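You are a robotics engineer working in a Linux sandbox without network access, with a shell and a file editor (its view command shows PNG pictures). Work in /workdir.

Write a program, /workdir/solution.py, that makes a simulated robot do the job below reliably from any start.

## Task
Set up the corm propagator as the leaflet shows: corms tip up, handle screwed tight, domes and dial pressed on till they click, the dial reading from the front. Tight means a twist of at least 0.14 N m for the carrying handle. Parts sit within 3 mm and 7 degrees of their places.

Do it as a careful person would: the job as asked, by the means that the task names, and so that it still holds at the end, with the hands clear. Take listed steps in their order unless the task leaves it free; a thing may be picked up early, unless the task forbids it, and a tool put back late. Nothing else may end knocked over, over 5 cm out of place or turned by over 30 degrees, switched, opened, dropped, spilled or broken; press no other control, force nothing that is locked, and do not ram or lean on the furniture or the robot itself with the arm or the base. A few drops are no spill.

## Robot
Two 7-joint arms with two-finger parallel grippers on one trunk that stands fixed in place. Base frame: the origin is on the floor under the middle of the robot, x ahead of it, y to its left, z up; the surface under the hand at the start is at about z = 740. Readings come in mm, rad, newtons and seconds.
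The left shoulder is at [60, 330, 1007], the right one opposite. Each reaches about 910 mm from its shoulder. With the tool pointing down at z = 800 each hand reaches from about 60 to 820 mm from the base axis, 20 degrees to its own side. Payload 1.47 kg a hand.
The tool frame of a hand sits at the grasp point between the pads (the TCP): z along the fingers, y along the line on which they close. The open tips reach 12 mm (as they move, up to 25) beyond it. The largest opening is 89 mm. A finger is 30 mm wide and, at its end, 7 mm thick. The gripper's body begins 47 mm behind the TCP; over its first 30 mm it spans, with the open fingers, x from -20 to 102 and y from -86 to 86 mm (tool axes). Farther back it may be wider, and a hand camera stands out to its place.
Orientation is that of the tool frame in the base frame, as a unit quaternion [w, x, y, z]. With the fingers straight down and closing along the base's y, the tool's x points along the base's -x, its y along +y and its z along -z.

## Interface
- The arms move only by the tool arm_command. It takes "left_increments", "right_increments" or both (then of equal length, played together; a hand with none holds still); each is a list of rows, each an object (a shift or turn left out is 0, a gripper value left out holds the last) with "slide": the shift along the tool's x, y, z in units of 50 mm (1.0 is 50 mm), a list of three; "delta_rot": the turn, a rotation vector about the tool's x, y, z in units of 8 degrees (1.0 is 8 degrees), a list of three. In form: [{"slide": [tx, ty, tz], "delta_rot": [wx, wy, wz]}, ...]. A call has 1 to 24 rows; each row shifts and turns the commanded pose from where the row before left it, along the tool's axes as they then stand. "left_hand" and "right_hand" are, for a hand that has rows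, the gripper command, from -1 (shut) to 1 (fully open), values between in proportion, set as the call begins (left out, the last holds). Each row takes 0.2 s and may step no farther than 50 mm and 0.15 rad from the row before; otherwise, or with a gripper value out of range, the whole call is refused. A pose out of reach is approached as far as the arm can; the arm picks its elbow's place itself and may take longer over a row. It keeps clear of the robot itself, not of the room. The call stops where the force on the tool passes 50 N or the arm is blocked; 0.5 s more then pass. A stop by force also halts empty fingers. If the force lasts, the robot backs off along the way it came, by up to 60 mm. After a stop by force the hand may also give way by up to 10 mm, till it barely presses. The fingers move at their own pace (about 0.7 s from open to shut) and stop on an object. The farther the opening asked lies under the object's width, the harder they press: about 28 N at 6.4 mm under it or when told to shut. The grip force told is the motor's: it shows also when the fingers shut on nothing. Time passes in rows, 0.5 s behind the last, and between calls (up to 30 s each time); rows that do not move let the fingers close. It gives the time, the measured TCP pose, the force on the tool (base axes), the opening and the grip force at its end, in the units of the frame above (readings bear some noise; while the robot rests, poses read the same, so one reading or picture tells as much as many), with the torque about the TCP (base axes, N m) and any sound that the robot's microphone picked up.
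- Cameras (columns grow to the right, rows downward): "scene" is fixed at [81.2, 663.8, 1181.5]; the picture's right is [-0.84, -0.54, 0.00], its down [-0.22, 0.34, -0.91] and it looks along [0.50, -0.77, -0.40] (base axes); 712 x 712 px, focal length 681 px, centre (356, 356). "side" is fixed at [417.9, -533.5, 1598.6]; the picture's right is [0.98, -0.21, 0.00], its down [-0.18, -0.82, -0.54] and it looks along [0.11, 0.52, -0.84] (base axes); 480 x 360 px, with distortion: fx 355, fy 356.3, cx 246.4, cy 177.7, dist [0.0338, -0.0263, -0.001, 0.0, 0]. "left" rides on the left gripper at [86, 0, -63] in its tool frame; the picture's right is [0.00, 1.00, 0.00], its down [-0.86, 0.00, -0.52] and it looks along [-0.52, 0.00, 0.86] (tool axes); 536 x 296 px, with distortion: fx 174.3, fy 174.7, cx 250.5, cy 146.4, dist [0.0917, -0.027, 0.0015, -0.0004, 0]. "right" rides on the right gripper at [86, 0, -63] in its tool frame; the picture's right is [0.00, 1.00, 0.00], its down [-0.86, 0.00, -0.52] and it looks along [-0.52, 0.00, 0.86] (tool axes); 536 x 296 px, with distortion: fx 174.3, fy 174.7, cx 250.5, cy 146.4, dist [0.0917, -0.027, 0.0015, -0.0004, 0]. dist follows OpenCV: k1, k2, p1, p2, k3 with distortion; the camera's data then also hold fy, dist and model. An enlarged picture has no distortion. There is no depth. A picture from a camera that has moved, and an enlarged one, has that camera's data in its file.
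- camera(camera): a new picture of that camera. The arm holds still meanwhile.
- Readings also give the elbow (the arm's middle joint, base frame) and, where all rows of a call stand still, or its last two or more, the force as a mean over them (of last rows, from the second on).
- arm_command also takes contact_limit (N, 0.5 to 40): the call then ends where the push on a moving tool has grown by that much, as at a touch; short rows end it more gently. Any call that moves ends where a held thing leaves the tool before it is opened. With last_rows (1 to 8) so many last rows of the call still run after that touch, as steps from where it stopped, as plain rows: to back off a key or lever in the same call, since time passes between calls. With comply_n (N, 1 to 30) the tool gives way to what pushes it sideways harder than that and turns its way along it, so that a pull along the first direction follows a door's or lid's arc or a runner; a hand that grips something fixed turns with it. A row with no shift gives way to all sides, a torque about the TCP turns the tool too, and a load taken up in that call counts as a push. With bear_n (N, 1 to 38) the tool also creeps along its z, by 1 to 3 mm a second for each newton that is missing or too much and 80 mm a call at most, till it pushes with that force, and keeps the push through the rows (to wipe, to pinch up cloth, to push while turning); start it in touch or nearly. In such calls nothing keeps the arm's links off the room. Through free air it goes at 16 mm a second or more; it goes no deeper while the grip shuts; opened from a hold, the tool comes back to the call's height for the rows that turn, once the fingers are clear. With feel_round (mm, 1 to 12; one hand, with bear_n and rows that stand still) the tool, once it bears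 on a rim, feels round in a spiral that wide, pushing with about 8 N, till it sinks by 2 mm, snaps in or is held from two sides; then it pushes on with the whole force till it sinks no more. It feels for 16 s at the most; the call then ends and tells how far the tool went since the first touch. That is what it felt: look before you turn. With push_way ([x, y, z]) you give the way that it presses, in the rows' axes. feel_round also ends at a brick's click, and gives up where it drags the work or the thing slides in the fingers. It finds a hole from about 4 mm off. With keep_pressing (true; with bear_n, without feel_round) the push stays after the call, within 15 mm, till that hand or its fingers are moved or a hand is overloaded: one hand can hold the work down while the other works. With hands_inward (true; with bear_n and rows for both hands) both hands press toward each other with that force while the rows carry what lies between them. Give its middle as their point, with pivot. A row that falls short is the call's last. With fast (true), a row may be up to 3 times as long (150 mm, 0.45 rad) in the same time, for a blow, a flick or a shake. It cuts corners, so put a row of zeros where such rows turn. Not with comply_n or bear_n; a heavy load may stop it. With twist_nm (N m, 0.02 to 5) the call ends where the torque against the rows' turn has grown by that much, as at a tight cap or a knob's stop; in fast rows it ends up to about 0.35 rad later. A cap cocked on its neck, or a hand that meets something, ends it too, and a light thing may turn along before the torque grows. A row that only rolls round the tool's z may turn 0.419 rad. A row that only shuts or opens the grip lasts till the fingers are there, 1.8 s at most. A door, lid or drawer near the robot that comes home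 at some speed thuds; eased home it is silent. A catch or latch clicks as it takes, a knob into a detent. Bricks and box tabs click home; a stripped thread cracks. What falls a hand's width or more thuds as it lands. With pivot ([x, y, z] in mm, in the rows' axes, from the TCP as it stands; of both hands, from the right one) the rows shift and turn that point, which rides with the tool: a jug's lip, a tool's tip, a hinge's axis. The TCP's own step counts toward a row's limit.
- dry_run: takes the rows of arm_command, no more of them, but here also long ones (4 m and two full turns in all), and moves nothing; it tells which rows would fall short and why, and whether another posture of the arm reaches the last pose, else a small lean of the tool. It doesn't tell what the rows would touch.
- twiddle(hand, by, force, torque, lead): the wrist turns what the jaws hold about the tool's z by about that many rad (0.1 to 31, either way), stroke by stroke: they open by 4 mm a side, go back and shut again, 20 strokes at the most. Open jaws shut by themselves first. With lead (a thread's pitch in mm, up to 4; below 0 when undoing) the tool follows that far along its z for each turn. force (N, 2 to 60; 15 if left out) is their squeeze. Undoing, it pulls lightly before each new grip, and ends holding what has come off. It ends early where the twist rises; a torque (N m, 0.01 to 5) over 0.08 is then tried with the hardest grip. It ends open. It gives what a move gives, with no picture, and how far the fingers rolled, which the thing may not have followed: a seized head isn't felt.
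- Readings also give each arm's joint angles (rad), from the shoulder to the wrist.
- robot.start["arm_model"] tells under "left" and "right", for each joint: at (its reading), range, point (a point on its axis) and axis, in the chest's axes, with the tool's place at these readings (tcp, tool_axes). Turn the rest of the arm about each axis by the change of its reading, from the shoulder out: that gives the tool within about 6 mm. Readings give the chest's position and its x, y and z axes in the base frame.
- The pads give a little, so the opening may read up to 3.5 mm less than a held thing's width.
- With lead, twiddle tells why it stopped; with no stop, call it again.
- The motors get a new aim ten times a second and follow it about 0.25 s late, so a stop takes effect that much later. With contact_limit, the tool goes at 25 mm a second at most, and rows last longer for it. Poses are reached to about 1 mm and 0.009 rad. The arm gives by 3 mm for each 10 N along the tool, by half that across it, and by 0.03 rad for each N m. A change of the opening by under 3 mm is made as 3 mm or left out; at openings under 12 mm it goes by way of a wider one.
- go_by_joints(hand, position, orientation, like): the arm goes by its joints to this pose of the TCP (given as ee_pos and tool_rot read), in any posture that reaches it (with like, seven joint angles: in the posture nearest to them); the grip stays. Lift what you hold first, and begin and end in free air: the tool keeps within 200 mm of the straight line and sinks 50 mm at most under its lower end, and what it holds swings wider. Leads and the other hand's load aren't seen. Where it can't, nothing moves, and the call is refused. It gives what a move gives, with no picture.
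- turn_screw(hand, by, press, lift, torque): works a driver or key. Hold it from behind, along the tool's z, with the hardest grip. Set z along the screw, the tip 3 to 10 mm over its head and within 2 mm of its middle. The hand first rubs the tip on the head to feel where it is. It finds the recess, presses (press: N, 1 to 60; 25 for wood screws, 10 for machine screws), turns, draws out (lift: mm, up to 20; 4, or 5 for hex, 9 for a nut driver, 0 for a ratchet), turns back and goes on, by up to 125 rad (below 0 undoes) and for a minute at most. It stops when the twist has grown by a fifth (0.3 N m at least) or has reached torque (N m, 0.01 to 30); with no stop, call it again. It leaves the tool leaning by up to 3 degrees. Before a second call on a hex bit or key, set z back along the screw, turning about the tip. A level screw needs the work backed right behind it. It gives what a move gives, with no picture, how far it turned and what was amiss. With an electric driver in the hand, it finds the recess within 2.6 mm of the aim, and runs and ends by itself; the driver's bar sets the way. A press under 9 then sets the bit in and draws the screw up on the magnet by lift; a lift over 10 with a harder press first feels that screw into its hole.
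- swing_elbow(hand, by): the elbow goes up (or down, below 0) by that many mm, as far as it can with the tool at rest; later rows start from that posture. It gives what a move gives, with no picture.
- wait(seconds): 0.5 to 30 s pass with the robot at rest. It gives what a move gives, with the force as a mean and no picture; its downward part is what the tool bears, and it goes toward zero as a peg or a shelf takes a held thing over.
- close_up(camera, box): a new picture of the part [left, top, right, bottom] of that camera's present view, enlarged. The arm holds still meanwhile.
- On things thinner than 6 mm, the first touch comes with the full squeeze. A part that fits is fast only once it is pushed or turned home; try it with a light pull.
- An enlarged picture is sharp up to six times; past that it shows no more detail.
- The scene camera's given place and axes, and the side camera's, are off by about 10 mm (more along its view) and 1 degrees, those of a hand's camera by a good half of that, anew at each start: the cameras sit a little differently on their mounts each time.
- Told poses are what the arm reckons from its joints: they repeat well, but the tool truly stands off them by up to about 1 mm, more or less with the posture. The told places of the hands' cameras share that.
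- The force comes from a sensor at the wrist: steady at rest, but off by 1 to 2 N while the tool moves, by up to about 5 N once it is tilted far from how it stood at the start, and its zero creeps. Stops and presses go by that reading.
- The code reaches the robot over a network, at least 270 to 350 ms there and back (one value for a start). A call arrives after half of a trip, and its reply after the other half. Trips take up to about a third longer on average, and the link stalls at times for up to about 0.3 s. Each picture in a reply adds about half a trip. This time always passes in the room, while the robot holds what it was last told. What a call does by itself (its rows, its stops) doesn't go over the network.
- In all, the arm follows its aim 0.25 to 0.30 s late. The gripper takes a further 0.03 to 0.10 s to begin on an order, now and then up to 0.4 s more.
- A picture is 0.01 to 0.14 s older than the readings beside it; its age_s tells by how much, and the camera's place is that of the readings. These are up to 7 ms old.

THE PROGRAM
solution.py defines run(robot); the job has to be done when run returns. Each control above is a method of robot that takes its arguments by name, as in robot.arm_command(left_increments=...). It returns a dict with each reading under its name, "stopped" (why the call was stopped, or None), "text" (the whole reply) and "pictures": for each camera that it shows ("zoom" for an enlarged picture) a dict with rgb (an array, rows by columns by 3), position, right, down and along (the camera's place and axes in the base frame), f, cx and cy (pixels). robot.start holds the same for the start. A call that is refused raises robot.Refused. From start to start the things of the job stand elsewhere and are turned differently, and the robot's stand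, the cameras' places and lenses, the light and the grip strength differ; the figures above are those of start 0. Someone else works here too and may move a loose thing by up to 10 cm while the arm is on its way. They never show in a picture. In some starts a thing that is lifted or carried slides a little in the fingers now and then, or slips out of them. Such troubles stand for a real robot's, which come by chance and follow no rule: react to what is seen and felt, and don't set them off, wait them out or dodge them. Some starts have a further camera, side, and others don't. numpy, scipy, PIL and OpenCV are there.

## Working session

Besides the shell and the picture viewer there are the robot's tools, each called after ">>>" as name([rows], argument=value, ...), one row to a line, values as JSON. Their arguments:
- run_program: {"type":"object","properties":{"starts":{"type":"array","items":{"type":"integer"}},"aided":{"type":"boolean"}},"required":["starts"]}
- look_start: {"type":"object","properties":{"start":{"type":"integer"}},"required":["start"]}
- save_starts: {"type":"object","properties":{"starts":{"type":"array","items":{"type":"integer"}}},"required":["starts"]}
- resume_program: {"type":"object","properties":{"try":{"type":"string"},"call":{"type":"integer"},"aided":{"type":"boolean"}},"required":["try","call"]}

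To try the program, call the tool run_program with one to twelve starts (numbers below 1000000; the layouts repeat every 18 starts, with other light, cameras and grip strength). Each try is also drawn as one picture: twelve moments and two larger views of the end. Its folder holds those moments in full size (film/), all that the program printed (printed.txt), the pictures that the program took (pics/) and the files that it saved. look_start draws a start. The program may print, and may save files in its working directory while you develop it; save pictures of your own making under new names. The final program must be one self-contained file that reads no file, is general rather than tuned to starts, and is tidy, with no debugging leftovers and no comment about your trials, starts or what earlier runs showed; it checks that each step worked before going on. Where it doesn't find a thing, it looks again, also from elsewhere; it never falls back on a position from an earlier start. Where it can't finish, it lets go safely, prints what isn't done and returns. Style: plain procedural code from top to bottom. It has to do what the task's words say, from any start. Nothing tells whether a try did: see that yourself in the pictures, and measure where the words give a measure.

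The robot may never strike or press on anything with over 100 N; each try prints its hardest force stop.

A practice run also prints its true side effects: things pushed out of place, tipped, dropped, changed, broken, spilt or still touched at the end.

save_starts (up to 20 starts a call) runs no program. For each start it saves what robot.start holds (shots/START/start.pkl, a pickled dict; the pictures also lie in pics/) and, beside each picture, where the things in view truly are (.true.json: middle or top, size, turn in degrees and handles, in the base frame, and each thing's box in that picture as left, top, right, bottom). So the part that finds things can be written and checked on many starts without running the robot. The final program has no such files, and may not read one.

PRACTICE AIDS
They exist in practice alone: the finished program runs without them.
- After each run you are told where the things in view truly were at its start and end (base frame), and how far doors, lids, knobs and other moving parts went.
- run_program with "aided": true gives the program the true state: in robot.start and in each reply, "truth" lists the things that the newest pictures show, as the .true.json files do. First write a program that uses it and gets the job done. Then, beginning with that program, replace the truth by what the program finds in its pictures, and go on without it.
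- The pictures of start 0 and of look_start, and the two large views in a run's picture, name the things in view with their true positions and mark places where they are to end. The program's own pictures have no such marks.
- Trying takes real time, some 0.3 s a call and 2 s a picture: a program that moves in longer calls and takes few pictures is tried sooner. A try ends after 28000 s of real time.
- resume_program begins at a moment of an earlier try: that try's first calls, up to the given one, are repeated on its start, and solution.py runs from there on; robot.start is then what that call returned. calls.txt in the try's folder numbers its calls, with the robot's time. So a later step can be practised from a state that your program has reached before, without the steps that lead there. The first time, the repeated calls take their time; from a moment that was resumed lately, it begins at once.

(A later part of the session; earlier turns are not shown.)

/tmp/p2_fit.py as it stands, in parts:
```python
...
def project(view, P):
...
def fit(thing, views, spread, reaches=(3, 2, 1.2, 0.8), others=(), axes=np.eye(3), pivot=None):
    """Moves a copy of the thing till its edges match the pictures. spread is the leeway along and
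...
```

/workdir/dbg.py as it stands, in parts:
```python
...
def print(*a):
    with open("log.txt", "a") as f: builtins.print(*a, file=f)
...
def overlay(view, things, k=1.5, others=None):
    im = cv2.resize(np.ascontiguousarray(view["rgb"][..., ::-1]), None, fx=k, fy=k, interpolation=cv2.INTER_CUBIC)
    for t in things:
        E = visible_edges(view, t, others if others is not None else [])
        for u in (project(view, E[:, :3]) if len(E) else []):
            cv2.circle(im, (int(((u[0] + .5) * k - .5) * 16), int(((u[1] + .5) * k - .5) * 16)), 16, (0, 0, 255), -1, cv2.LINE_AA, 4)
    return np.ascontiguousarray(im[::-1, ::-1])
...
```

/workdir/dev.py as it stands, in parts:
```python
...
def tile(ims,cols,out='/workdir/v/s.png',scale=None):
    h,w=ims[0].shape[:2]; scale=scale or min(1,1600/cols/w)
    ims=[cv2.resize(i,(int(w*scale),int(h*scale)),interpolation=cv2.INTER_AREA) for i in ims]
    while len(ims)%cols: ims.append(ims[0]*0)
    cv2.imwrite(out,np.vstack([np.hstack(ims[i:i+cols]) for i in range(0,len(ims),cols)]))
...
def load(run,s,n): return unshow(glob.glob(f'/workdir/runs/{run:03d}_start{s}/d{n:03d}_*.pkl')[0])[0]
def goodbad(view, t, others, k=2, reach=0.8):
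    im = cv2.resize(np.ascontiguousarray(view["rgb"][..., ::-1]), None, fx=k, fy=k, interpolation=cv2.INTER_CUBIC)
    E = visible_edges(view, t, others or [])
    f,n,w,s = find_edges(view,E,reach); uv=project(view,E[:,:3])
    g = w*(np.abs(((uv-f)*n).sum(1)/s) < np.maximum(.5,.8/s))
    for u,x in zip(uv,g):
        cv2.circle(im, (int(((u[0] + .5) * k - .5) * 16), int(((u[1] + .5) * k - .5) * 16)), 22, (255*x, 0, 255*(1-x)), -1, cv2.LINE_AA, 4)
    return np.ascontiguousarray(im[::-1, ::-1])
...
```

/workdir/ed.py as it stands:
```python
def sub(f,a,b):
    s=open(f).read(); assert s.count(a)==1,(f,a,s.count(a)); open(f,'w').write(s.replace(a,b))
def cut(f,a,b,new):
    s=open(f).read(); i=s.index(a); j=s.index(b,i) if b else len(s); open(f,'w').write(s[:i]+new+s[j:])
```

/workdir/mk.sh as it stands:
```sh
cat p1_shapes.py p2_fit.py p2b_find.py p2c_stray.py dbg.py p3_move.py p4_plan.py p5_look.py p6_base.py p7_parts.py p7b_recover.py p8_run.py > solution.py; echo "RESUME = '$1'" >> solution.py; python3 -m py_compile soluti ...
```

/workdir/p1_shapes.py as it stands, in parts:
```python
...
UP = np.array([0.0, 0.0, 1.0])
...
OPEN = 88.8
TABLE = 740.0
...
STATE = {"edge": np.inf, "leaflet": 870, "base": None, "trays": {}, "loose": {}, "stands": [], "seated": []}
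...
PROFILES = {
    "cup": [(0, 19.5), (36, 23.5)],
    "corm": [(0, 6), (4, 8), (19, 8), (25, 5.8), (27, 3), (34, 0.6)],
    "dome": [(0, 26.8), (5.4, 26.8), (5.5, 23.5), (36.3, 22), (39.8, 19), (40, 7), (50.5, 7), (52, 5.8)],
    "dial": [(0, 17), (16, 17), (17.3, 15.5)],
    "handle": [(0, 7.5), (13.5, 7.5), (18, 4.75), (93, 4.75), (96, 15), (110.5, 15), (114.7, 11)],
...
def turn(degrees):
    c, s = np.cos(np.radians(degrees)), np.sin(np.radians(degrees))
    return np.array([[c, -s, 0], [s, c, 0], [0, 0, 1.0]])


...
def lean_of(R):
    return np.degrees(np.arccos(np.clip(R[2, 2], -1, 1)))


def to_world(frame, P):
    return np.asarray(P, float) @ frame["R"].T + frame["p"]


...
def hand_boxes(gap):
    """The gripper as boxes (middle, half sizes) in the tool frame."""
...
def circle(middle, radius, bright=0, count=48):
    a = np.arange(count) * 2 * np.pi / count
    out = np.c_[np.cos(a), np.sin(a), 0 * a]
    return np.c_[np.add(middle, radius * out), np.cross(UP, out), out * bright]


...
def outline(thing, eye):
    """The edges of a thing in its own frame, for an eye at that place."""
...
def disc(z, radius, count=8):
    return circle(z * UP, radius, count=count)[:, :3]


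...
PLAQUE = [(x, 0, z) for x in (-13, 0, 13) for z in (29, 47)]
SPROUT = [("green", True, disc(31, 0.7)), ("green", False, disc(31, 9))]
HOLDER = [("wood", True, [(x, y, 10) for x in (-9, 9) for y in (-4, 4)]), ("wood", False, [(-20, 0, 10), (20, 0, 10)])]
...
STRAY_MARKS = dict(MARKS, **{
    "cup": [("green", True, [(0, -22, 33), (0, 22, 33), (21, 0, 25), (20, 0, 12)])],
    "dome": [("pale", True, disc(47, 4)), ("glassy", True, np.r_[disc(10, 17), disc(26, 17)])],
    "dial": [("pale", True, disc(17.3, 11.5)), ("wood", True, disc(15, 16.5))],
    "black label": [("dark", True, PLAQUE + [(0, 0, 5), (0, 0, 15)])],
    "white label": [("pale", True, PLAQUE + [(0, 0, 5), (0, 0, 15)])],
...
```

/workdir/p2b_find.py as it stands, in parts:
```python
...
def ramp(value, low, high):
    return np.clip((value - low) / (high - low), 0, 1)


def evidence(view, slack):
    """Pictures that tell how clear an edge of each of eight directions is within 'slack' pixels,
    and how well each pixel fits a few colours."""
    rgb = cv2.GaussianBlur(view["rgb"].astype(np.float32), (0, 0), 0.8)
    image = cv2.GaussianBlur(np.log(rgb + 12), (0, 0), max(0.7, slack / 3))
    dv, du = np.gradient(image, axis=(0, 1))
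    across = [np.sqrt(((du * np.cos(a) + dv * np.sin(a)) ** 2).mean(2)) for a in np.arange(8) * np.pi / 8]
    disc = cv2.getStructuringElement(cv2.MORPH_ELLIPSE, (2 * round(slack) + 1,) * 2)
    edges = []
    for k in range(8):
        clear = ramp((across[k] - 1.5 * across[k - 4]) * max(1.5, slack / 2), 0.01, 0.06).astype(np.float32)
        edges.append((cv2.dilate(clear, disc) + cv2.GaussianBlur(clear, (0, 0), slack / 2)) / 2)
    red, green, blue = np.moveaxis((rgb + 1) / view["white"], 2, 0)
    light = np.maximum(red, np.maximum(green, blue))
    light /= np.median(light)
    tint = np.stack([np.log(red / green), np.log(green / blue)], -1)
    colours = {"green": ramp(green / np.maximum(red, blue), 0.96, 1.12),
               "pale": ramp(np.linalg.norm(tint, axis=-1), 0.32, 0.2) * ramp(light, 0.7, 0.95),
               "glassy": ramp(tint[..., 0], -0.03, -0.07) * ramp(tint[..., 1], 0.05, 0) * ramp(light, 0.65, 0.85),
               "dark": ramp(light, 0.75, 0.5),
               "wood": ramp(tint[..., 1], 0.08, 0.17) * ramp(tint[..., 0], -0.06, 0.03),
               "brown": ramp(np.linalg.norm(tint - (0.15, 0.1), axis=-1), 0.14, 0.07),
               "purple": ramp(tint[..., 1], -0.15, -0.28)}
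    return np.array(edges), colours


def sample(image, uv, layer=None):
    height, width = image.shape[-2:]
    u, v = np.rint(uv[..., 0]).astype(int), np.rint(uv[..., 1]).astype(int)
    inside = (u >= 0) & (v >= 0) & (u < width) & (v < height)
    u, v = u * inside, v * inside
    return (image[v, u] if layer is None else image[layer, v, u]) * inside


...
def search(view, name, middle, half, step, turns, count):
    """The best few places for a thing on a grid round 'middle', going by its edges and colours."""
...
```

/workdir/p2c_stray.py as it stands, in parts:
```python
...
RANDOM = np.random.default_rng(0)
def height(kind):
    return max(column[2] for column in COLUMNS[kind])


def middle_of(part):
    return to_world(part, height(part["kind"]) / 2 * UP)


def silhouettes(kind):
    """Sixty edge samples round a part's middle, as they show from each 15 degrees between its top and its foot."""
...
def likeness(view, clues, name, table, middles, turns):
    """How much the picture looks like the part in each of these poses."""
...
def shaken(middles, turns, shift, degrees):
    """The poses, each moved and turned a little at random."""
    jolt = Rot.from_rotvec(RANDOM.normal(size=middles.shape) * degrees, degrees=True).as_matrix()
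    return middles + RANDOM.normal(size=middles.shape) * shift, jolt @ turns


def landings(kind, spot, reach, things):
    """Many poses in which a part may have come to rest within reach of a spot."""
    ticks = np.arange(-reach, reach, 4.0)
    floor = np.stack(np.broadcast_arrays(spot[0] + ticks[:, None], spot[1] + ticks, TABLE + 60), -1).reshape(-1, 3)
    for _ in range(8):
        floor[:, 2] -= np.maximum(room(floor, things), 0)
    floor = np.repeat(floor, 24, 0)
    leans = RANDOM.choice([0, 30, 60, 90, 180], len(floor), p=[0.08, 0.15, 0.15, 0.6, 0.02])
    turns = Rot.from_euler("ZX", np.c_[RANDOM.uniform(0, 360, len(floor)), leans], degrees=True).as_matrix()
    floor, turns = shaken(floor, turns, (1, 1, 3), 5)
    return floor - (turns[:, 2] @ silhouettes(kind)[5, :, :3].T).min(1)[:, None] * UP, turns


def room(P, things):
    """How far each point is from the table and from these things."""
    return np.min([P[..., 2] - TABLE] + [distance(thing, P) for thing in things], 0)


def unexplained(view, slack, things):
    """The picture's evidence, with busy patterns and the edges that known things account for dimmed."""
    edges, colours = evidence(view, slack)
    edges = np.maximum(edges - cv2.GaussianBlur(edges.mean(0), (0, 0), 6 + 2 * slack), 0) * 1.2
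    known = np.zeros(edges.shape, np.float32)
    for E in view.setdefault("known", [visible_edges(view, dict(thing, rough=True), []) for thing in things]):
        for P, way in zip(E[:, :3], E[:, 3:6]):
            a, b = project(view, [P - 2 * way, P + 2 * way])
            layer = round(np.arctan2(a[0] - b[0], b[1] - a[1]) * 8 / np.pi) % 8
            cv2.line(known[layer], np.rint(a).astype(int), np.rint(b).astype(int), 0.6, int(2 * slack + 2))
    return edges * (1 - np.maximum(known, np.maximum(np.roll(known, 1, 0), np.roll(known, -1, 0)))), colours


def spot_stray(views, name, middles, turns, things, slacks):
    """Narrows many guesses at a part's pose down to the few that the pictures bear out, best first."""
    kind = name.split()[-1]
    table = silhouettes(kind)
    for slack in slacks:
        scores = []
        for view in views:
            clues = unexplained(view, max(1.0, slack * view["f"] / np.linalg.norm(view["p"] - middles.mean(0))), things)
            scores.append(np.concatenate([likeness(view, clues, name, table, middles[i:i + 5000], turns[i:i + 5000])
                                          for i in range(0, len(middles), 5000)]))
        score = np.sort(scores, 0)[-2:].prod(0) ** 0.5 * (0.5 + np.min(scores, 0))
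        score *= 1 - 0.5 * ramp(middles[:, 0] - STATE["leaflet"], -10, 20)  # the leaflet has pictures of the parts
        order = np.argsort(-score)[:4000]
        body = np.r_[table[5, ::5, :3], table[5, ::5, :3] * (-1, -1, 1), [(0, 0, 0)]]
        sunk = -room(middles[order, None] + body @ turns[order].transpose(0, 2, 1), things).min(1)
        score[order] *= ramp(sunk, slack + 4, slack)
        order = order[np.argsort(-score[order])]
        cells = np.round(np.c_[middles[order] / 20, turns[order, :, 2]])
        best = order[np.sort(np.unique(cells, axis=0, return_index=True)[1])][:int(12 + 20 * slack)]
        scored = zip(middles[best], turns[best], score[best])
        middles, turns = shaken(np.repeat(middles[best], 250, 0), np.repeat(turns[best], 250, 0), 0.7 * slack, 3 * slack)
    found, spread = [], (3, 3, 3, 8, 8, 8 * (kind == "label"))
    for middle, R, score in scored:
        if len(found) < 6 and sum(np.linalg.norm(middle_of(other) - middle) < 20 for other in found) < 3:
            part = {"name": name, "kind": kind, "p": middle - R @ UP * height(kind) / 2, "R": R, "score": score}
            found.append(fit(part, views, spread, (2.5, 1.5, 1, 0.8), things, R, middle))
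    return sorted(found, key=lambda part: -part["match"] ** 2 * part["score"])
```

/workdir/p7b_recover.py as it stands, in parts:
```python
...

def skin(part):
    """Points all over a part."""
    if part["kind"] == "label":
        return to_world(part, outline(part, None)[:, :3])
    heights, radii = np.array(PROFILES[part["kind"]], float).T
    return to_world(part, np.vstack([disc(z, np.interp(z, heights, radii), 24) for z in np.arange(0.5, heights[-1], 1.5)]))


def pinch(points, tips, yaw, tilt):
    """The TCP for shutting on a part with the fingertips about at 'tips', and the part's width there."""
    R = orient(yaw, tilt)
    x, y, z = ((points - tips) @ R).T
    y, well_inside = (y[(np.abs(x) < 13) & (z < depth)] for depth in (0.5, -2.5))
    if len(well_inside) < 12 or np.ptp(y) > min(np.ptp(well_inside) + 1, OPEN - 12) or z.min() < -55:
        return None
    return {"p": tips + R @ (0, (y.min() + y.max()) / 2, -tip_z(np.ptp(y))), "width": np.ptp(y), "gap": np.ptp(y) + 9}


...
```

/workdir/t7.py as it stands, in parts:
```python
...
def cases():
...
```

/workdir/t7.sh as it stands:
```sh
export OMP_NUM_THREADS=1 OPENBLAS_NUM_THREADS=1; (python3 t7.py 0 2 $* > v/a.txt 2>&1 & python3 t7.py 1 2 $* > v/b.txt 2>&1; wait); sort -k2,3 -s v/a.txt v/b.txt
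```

View /workdir/v/s.png

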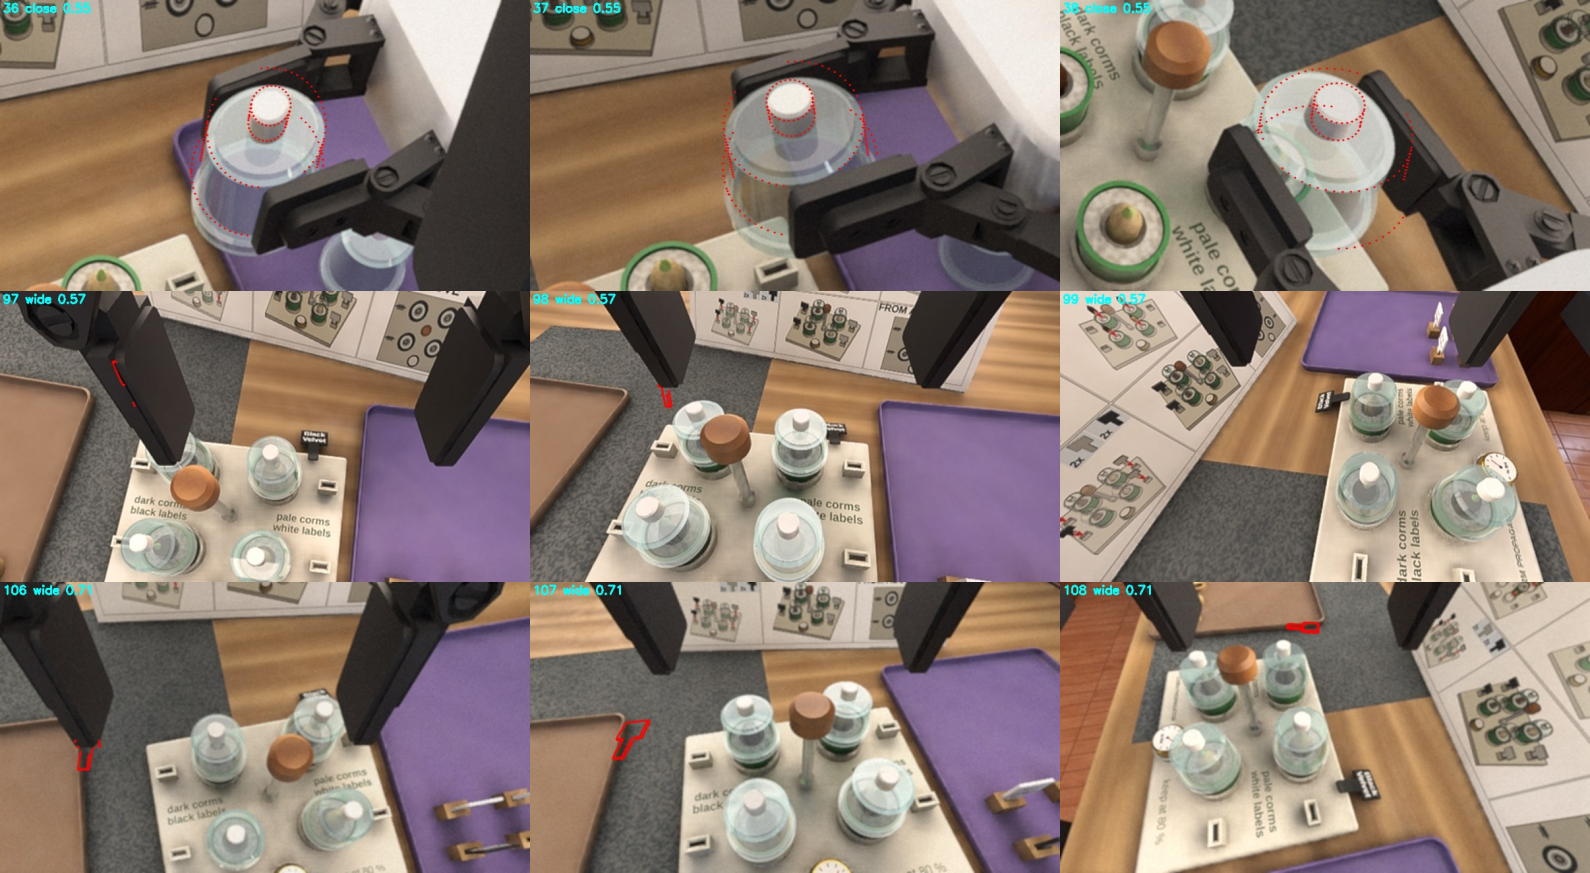

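```bash
cd /workdir; cat > t10.py <<'E'
from dev import *
STATE["leaflet"]=731
R=turn(90)@Rot.from_euler("x",116,degrees=True).as_matrix(); print(R[:,2])
mid=np.array([648,-79,752.])
table=silhouettes("label")
for n in (97,106,115):
    vs=[load(39,38,n+i) for i in range(3)]
    for v in vs:
        v.pop("known",None); W=v["world"]
        out=[]
        for slack in (3.5,1.5):
            cl=unexplained(v,max(1,slack*v["f"]/np.linalg.norm(v["p"]-mid)),W)
            m,t=shaken(np.tile(mid,(3000,1)),np.tile(R,(3000,1,1)),1.5,4)
            s=likeness(v,cl,"black label",table,m,t); i=s.argmax()
            P=m[i]+(np.array(STRAY_MARKS["black label"][0][2])-25*UP)@t[i].T
            out.append((round(float(s.max()),2),sample(cl[1]["dark"],project(v,P)).round(1).tolist()))
        rgb=(cv2.GaussianBlur(v["rgb"].astype(np.float32),(0,0),0.8)+1)/v["white"]; L=rgb.max(2)/np.median(rgb.max(2))
        print(n,out[0][0],out[1],sample(L,project(v,P)).round(2).tolist(),'px/mm %.2f'%(v["f"]/np.linalg.norm(v["p"]-mid)))
E
python3 t10.py; cat t7.sh >/dev/null; sh t7.sh label
```

```text
[ 8.98794046e-01 -5.50352626e-17 -4.38371147e-01]
97 0.4 (0.52, [1.0, 0.0, 1.0, 0.0, 1.0, 1.0, 0.9, 1.0]) [0.43, 0.85, 0.38, 1.4, 0.34, 0.47, 0.51, 0.35] px/mm 0.85
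97 0.19 (0.24, [1.0, 0.6, 1.0, 0.0, 0.0, 0.0, 1.0, 1.0]) [0.37, 0.59, 0.38, 0.99, 1.55, 1.63, 0.41, 0.4] px/mm 0.85
97 0.38 (0.52, [0.5, 0.5, 1.0, 0.7, 1.0, 0.7, 1.0, 1.0]) [0.62, 0.64, 0.49, 0.56, 0.51, 0.57, 0.43, 0.38] px/mm 0.75
106 0.07 (0.09, [0.0, 0.0, 0.0, 0.0, 0.0, 1.0, 0.0, 0.0]) [1.41, 1.03, 1.41, 1.14, 1.4, 0.44, 1.83, 1.84] px/mm 0.80
106 0.02 (0.02, [0.0, 0.0, 0.0, 0.0, 0.0, 0.0, 0.0, 0.0]) [1.63, 1.34, 1.58, 1.11, 1.55, 1.7, 1.43, 1.55] px/mm 0.80
106 0.43 (0.53, [1.0, 1.0, 1.0, 0.0, 1.0, 0.0, 1.0, 1.0]) [0.35, 0.49, 0.45, 1.17, 0.47, 0.79, 0.48, 0.41] px/mm 0.92
115 0.44 (0.51, [1.0, 1.0, 1.0, 0.1, 1.0, 0.0, 1.0, 1.0]) [0.34, 0.47, 0.45, 0.72, 0.47, 0.8, 0.44, 0.47] px/mm 0.71
115 0.31 (0.35, [1.0, 1.0, 0.7, 0.0, 1.0, 0.0, 0.8, 0.7]) [0.26, 0.47, 0.58, 1.15, 0.5, 1.26, 0.55, 0.58] px/mm 0.69
115 0.0 (0.0, [0.0, 0.0, 0.0, 0.0, 0.0, 0.0, 0.0, 0.0]) [0.0, 0.0, 0.0, 0.0, 0.0, 0.0, 0.0, 0.0] px/mm 0.97
31.043 black label [713.  50. 740.] L88 s0.52 m0.89 | ([0, -1, 1], 90) | 0.28 0.71
31.053 black label [523. 222. 754.] L55 s0.21 m0.61 | ([190, -173, -13], 90) | 0.21 0.60
33.048 black label [602.  99. 804.] L11 s0.20 m0.70 | ([-40, -231, -48], 88) | 0.22 0.64
32.050 black label [490. 171. 757.] L86 s0.29 m0.63 | ([54, -135, 11], 72) | 0.32 0.57
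32.055 white label [ 546. -215.  766.] L26 s0.70 m0.98 | ([0, 0, 1], 26) | 0.36 0.72
31.048 white label [ 551. -135.  746.] L89 s1.15 m0.93 | ([0, 0, -1], 90) | 0.33 0.79
31.058 white label [ 550. -135.  746.] L87 s1.09 m0.87 | ([1, 0, -1], 90) | 0.48 0.74
33.053 white label [ 577. -112.  760.] L84 s0.28 m0.76 | ([-15, -20, -4], 88) | 0.27 0.72
```

```bash
cd /workdir; cat > t11.py <<'E'
from t7 import *
ims=[]
for tag,vs in cases():
    if tag in sys.argv[1:]:
        f=pickle.load(open(f'v/f_{tag}.pkl','rb'))[0]
        T=[t for t in vs[0]["truth"] if "label" in t["name"] and t["tilt"]>5]
        print(tag,[(t["name"],t["centre"],t["tilt"]) for t in T])
        for v in vs:
            im=overlay(v,[f],1.0)[::-1,::-1].copy()
            for t in T: cv2.circle(im,tuple(project(v,np.array(t["centre"],float)).astype(int)),30,(0,255,255))
            ims.append(im[::-1,::-1])
tile(ims,3,'v/s.png',1)
E
python3 t11.py 31.053 33.048 32.050 33.053
```

```text
31.053 [('black corm label', [713.0, 49.0, 741.0], 90), ('black corm label', [702.0, -67.0, 741.0], 90), ('white corm label', [551.0, -135.0, 745.0], 90)]
32.050 [('black corm label', [544.0, 36.0, 768.0], 72)]
33.048 [('black corm label', [562.0, -132.0, 756.0], 88)]
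33.053 [('black corm label', [562.0, -132.0, 756.0], 88)]
```

View /workdir/v/s.png

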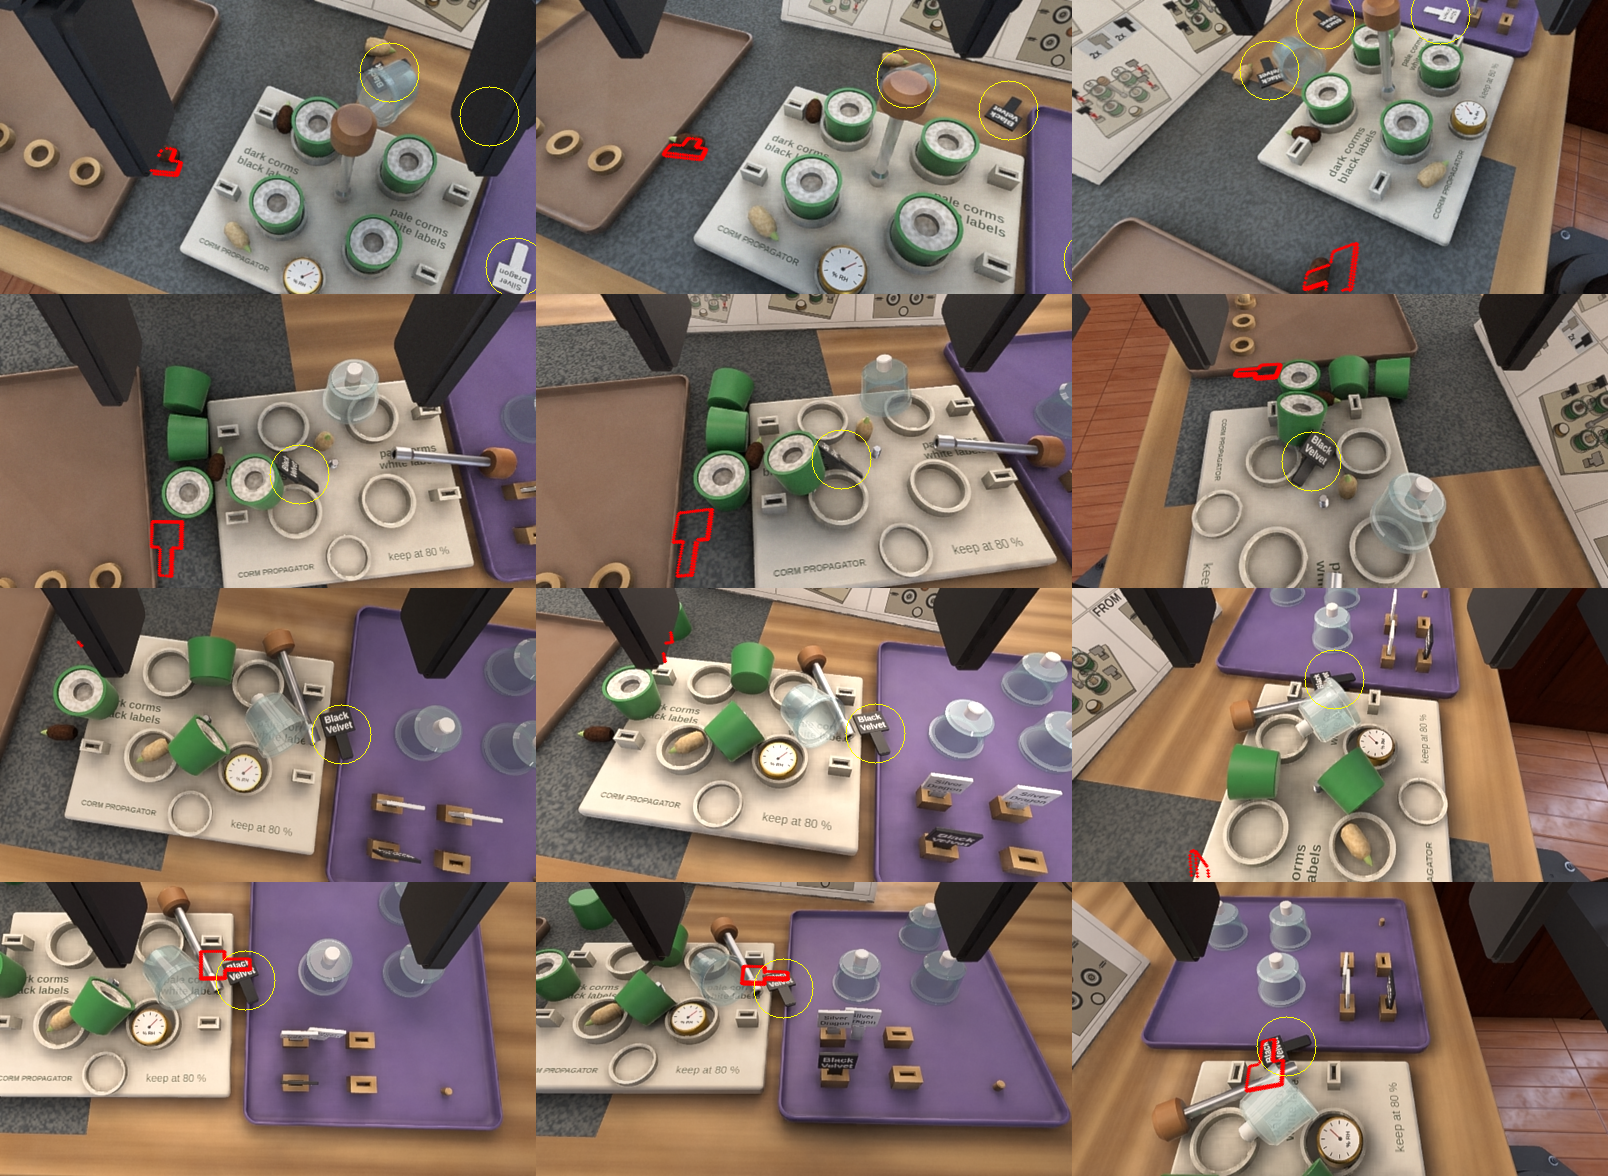

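```bash
cd /workdir; mkdir -p bak4; cp p*.py dbg.py bak4/; (sh t7.sh > v/before.txt; python3 - <<'E'
from ed import *
cut('p2c_stray.py','def landings(','def room(P','''def skin(part, rings=40, count=24):
    """Points all over a part."""
    if part["kind"] == "label":
        return to_world(part, outline(part, None)[::24 // count, :3])
    heights, radii = np.array(PROFILES[part["kind"]], float).T
    levels = np.linspace(0.5, heights[-1] - 0.5, rings)
    return to_world(part, np.vstack([disc(z, np.interp(z, heights, radii), count) for z in levels]))


def landings(kind, spot, reach, things):
    """Many poses in which a part may have come to rest within reach of a spot, upright or toppled."""
    ticks = np.arange(-reach, reach, 2.0)
    floor = np.stack(np.broadcast_arrays(spot[0] + ticks, spot[1] + ticks[:, None], TABLE + 60), -1)
    for _ in range(8):
        floor[..., 2] -= np.maximum(room(floor, things), 0)
    body = skin({"kind": kind, "p": -height(kind) / 2 * UP, "R": np.eye(3)}, 6, 6)
    ground, floor = ndimage.maximum_filter(floor[..., 2], 2), floor.reshape(-1, 3)

    def resting(middles, turns):
        P = body @ turns.transpose(0, 2, 1)
        under = sample(ground, (middles[:, None, :2] + P[..., :2] - floor[0, :2]) / 2)
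        return np.c_[middles[:, :2], (np.maximum(under, TABLE) - P[..., 2]).max(1)]

    poses = [(floor + height(kind) / 2 * UP, Rot.from_rotvec(RANDOM.uniform(0, 7, (len(floor), 1)) * UP).as_matrix())]
    for _ in range(8 if kind in ("label", "handle") else 4):
        turns = Rot.from_quat(RANDOM.normal(size=(len(floor), 4))).as_matrix()
        middles = resting(floor, turns)
        for degrees in (40, 30, 25, 20, 15, 12, 10, 8, 6, 5):
            tried = shaken(middles, turns, 0, degrees)[1]
            lower = resting(middles, tried)
            better = lower[:, 2] < middles[:, 2]
            middles[better], turns[better] = lower[better], tried[better]
        poses.append((middles, turns))
    return [np.concatenate(values) for values in zip(*poses)]


''')
cut('p7b_recover.py','def skin(part):','def pinch(','')
sub('p2c_stray.py','''    known = np.zeros(edges.shape, np.float32)
''','''    known = np.zeros(edges.shape, np.float32)
    for middle, half in hand_boxes(OPEN)[5:]:
        corners = to_world(view["hands"][0], middle + (half + 1) * (2 * np.indices((2, 2, 2)).reshape(3, -1).T - 1))
        for layer in [*edges, *colours.values()]:
            cv2.fillConvexPoly(layer, cv2.convexHull(np.rint(project(view, corners)).astype(np.int32)), 0)
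''')
sub('p2b_find.py','''               "dark": ramp(light, 0.75, 0.5),
''','''               "dark": ramp(light, 0.75, 0.5),
               "black": ramp(light, 0.8, 0.6) * ramp(100 * light / around, 0.9, 0.7),
''')
sub('p2b_find.py','''    tint = np.stack([np.log(red / green)''','''    around = cv2.medianBlur(np.clip(100 * light, 1, 255).astype(np.uint8), 2 * round(view["f"] / 10) + 1)
    tint = np.stack([np.log(red / green)''')
sub('p1_shapes.py','''"black label": [("dark", True, PLAQUE + [(0, 0, 5), (0, 0, 15)])],''','''"black label": [("black", True, [(x, 0, z) for x in (-3, 3) for z in (4, 13, 22)] + [(-12, 0, 28), (12, 0, 28)])],''')
E
sed -i 's/^WIDE=.*/WIDE=[(34,70),(37,7),(38,7),(38,16),(39,97),(39,106),(39,115)]/' t7.py; time sh t7.sh label); grep -c . v/before.txt
```

```text
31.043 black label [713.  50. 740.] L88 s0.76 m0.87 | ([0, -1, 1], 90) | 0.28 0.67
31.053 black label [429. 237. 759.] L92 s0.20 m0.65 | ([284, -188, -18], 90) | 0.20 0.63
33.048 black label [ 562. -133.  754.] L85 s0.40 m0.81 | ([0, 1, 2], 88) | 0.29 0.64
39.097 black label [648. -79. 750.] L116 s0.47 m0.85 | None | 0.24 0.61
39.115 black label [644. -83. 759.] L112 s0.23 m0.72 | None | 0.18 0.62
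32.050 black label [565. 121. 771.] L110 s0.36 m0.73 | ([-21, -85, -3], 72) | 0.28 0.73
39.106 black label [584. 187. 755.] L79 s0.32 m0.65 | None | 0.29 0.67
32.055 white label [ 546. -216.  766.] L26 s0.69 m0.99 | ([0, 1, 1], 26) | 0.36 0.73
31.048 white label [ 551. -136.  746.] L90 s1.10 m0.95 | ([0, 1, -1], 90) | 0.42 0.62
31.058 white label [ 551. -135.  745.] L89 s1.05 m0.88 | ([0, 0, 0], 90) | 0.80 0.89
33.053 white label [ 572. -113.  760.] L55 s0.31 m0.75 | ([-10, -19, -4], 88) | 0.30 0.74
43
real	1m33.723s
user	2m35.751s
sys	0m8.395s
```

```bash
cd /workdir; python3 t8.py 31.053 39.106 32.050 39.115 33.053 33.048
```

```text
(no output)
```

View /workdir/v/s.png

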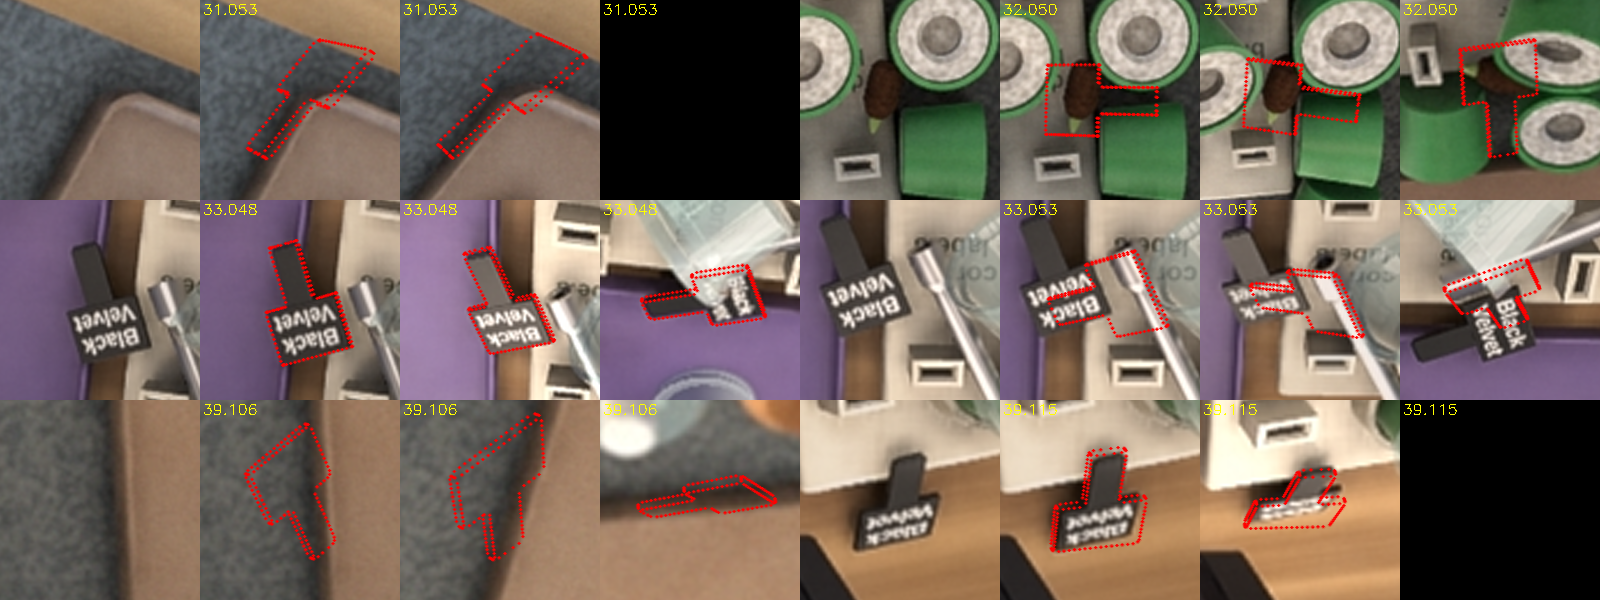

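```bash
cd /workdir; python3 - <<'E'
from ed import *
sub('p2b_find.py','''    tint = np.stack([np.log(red / green)''','''    detail = np.abs(np.log(light / cv2.GaussianBlur(light, (0, 0), view["f"] / 120)))
    tint = np.stack([np.log(red / green)''')
sub('p2b_find.py','''               "wood": ramp''','''               "lettered": ramp(cv2.GaussianBlur(detail, (0, 0), view["f"] / 120), 0.04, 0.1),
               "wood": ramp''')
sub('p1_shapes.py','''    "black label": [("black", True, [(x, 0, z) for x in (-3, 3) for z in (4, 13, 22)] + [(-12, 0, 28), (12, 0, 28)])],
    "white label": [("pale", True, PLAQUE + [(0, 0, 5), (0, 0, 15)])],''','''    "black label": [("black", True, TAB), ("lettered", True, TEXT)],
    "white label": [("pale", True, TAB + PLAQUE), ("lettered", True, TEXT)],''')
sub('p1_shapes.py','''SPROUT = ''','''TEXT = [(x, 0, z) for x in (-8, 0, 8) for z in (34, 42)]
TAB = [(x, 0, z) for x in (-3, 3) for z in (4, 13, 22)]
SPROUT = ''')
E
time sh t7.sh > v/after.txt; python3 - <<'E'
a={l.split()[0]:l.strip() for l in open('/workdir/v/before.txt')}
import re
for l in open('/workdir/v/after.txt'):
    t=l.split()[0]; m=re.search(r's([0-9.]+) m([0-9.]+) \| (\(\[.*?\]|None)',a.get(t,''))
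    print(re.sub(r'\s+',' ',l.strip())[:95],'<<',*(m.groups() if m else ''))
E
```

```text
31.043 black label [713. 50. 740.] L88 s0.79 m0.88 | ([0, -1, 1], 90) << 0.58 0.87 ([0, -1, 1]
31.053 black label [594. 126. 773.] L124 s0.21 m0.71 | ([119, -77, -32], 90) | 0.21 0.69 << 0.21 0.60 ([173, -184, -11]
33.048 black label [ 562. -132. 757.] L78 s0.44 m0.71 | ([0, 0, -1], 88) | 0.27 0.70 << 0.21 0.75 ([-37, -243, -43]
39.097 black label [649. -79. 750.] L116 s0.49 m0.83 | None | 0.19 0.71 <<
39.115 black label [647. -79. 752.] L114 s0.24 m0.76 | None | 0.15 0.55 <<
32.050 black label [541. 37. 767.] L66 s0.34 m0.70 | ([3, -1, 1], 72) | 0.28 0.72 << 0.27 0.67 ([-32, -111, 11]
39.106 black label [ 505. -118. 768.] L56 s0.21 m0.70 | None | 0.22 0.64 <<
32.010 cup [537. 73. 779.] L28 s0.92 m0.88 | ([0, 0, 1], 28) << 0.97 0.87 ([0, 0, 1]
32.020 cup [537. 73. 780.] L28 s0.96 m0.91 | ([0, 0, 0], 28) | 0.83 0.88 << 0.95 0.91 ([0, 0, 0]
33.023 cup [538. -10. 779.] L71 s0.78 m0.88 | ([0, 0, 1], 71) | 0.56 0.85 << 0.74 0.87 ([0, 0, 0]
32.025 cup [539. 143. 757.] L0 s0.87 m0.98 | ([0, 0, 1], 0) | 0.89 0.90 << 0.94 0.91 ([0, -1, 1]
33.028 cup [557. 112. 775.] L2 s1.06 m0.95 | ([0, 1, -1], 0) | 0.69 0.88 << 1.07 0.95 ([0, 1, -1]
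32.015 cup [586. 141. 761.] L86 s0.88 m0.89 | ([0, 1, 0], 84) | 0.92 0.86 << 0.90 0.89 ([0, 1, 0]
33.013 cup [596. 1. 776.] L85 s0.62 m0.87 | ([0, 0, 1], 84) | 0.23 0.56 << 0.61 0.88 ([0, 0, 1]
33.018 cup [700. 140. 758.] L179 s1.17 m0.86 | ([1, 0, 0], 180) | 0.72 0.88 << 1.16 0.86 ([1, 0, 0]
32.035 dark corm [557. 115. 767.] L64 s0.26 m0.78 | ([8, -2, -3], 88) | 0.15 0.77 << 0.26 0.75 ([8, -3, -4]
33.038 dark corm [520. 151. 747.] L82 s0.53 m0.89 | ([0, 0, 1], 88) | 0.14 0.53 << 0.56 0.91 ([0, 0, 0]
31.008 dark corm [606. 125. 765.] L97 s0.24 m0.76 | ([2, 1, -1], 90) | 0.10 0.75 << 0.23 0.86 ([1, 1, 1]
31.018 dark corm [530. 231. 750.] L70 s0.47 m0.93 | ([1, 0, 1], 74) << 0.47 0.94 ([1, 0, 1]
33.003 dial [509. -44. 765.] L3 s0.42 m0.66 | None | 0.24 0.37 << 0.47 0.65 None
34.070 dome [ 606. -126. 767.] L106 s0.31 m0.59 | None << 0.32 0.63 None
38.007 dome [ 715. -116. 762.] L99 s0.31 m0.74 | None << 0.31 0.74 None
31.038 dome [ 550. -202. 767.] L99 s0.36 m0.71 | ([1, 0, 0], 99) | 0.18 0.71 << 0.35 0.75 ([0, 0, 0]
38.016 dome [ 715. -117. 764.] L96 s0.15 m0.72 | None << 0.15 0.63 None
33.043 dome [567. -45. 788.] L84 s0.23 m0.75 | ([0, 1, 0], 84) << 0.23 0.76 ([0, 0, 0]
32.045 dome [619. -23. 788.] L16 s0.48 m0.83 | ([0, 0, 0], 16) | 0.20 0.55 << 0.50 0.81 ([0, 0, 0]
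32.040 dome [619. -24. 788.] L16 s0.50 m0.88 | ([0, 1, 0], 16) | 0.19 0.56 << 0.51 0.86 ([0, 1, 0]
31.023 dome [665. -3. 763.] L99 s0.32 m0.83 | ([0, 1, 0], 99) | 0.17 0.58 << 0.31 0.84 ([0, 0, 0]
31.033 dome [665. -2. 765.] L95 s0.16 m0.81 | ([0, 0, -2], 99) | 0.11 0.50 << 0.17 0.76 ([0, 0, -2]
31.028 dome [666. -3. 763.] L102 s0.38 m0.75 | ([-1, 1, 0], 99) | 0.18 0.80 << 0.36 0.82 ([0, 1, 0]
37.007 dome [698. 25. 762.] L98 s0.35 m0.79 | None << 0.36 0.80 None
33.008 handle [ 553. -109. 814.] L0 s0.55 m0.90 | None | 0.21 0.55 << 0.54 0.89 None
32.003 handle [552. -58. 813.] L3 s0.47 m0.74 | None | 0.20 0.46 << 0.50 0.92 None
31.003 pale corm [728. 68. 745.] L87 s0.29 m0.85 | ([-1, -1, 3], 88) << 0.31 0.83 ([0, -1, 2]
31.013 pale corm [475. 116. 763.] L85 s0.32 m0.87 | ([0, 0, 1], 88) | 0.10 0.62 << 0.31 0.88 ([0, 0, 1]
32.030 pale corm [573. 7. 772.] L1 s0.58 m0.94 | ([0, 0, 1], 0) << 0.58 0.95 ([0, 0, 2]
33.033 pale corm [513. 45. 771.] L114 s0.25 m0.83 | ([1, 1, -7], 88) << 0.27 0.78 ([-3, 1, 0]
32.055 white label [ 546. -215. 766.] L26 s0.67 m0.98 | ([0, 0, 1], 26) | 0.33 0.76 << 0.70 0.87 ([0, 1, 1]
31.048 white label [ 551. -135. 746.] L89 s0.84 m0.94 | ([0, 0, -1], 90) | 0.32 0.64 << 1.14 0.95 ([0, 0, -1]
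31.058 white label [ 551. -135. 746.] L89 s0.83 m0.89 | ([0, 0, -1], 90) | 0.71 0.88 << 1.10 0.86 ([0, 0, 0]
33.053 white label [591. -81. 771.] L65 s0.26 m0.75 | ([-29, -51, -15], 88) | 0.26 0.68 << 0.34 0.68 ([-14, -15, -3]
real	3m48.871s
user	7m3.093s
sys	0m9.122s
```

```bash
cd /workdir; python3 - <<'E'
from ed import *
sub('p2c_stray.py','''    table = silhouettes(kind)
    for slack''','''    table, solid = silhouettes(kind), [thing for thing in things if thing["kind"] != "hand"]
    for slack''')
sub('p2c_stray.py','''turns[order].transpose(0, 2, 1), things).min(1)''','''turns[order].transpose(0, 2, 1), solid).min(1)''')
E
cat > t12.py <<'E'
from dev import *
STATE["leaflet"]=731
for r,s,n in [(39,38,n) for n in (13,16,36,39,42,54,57,60)]:
    vs=[load(r,s,n+i) for i in range(3)]; g=vs[0]["guess"]; W=vs[0]["world"]
    for v in vs: v.pop("known",None)
    turns=np.array([g["R"]]*4+[g["R"]@np.diag([1,-1,-1])]).repeat(4000,0)
    F=spot_stray(vs,g["name"],*shaken(np.tile(middle_of(g),(len(turns),1)),turns,5,12),W,(2,1.2,0.7))
    f0=fit(g,vs,(3,3,3,4,4,0),(5,3,2,1.2,0.8),W,g["R"],middle_of(g))
    print(n,'guess',middle_of(g).round(1),'%.0f'%lean_of(g["R"]),*['| %s L%.0f s%.2f m%.2f'%(middle_of(f).round(1),lean_of(f["R"]),f.get("score",0),f["match"]) for f in F[:1]+[f0]])
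    if n==36: tile([goodbad(v,F[0],W,1) for v in vs]+[goodbad(v,f0,W,1) for v in vs],3,'v/s.png',1)
E
python3 t12.py
```

```text
13 guess [539.1 -86.8 946.4] 0 | [539.9 -86.9 944.7] L6 s0.26 m0.69 | [539.6 -86.8 944.3] L5 s0.41 m0.69
16 guess [539.1 -86.7 946.3] 0 | [539.6 -86.9 945.4] L5 s0.28 m0.75 | [539.6 -86.9 945.3] L5 s0.41 m0.75
36 guess [538.8 -88.3 947.6] 5 | [545.3 -90.1 949.8] L21 s0.28 m0.52 | [539.  -88.5 946.3] L5 s0.25 m0.71
39 guess [538.9 -88.4 947.7] 5 | [545.3 -89.8 949.3] L18 s0.27 m0.52 | [538.7 -88.4 946.9] L5 s0.25 m0.70
42 guess [538.9 -88.4 947.7] 5 | [544.5 -90.  948.7] L15 s0.29 m0.53 | [538.9 -88.6 947. ] L5 s0.25 m0.70
54 guess [538.7 -87.7 946.7] 10 | [545.1 -88.4 948.4] L22 s0.25 m0.57 | [538.4 -87.8 946.9] L9 s0.29 m0.75
57 guess [538.8 -87.6 946.5] 10 | [543.5 -88.4 948.5] L19 s0.28 m0.60 | [538.2 -87.5 946.7] L9 s0.29 m0.76
60 guess [538.8 -87.7 946.5] 10 | [544.6 -88.4 948.7] L22 s0.29 m0.55 | [538.3 -87.6 946.5] L9 s0.29 m0.77
```

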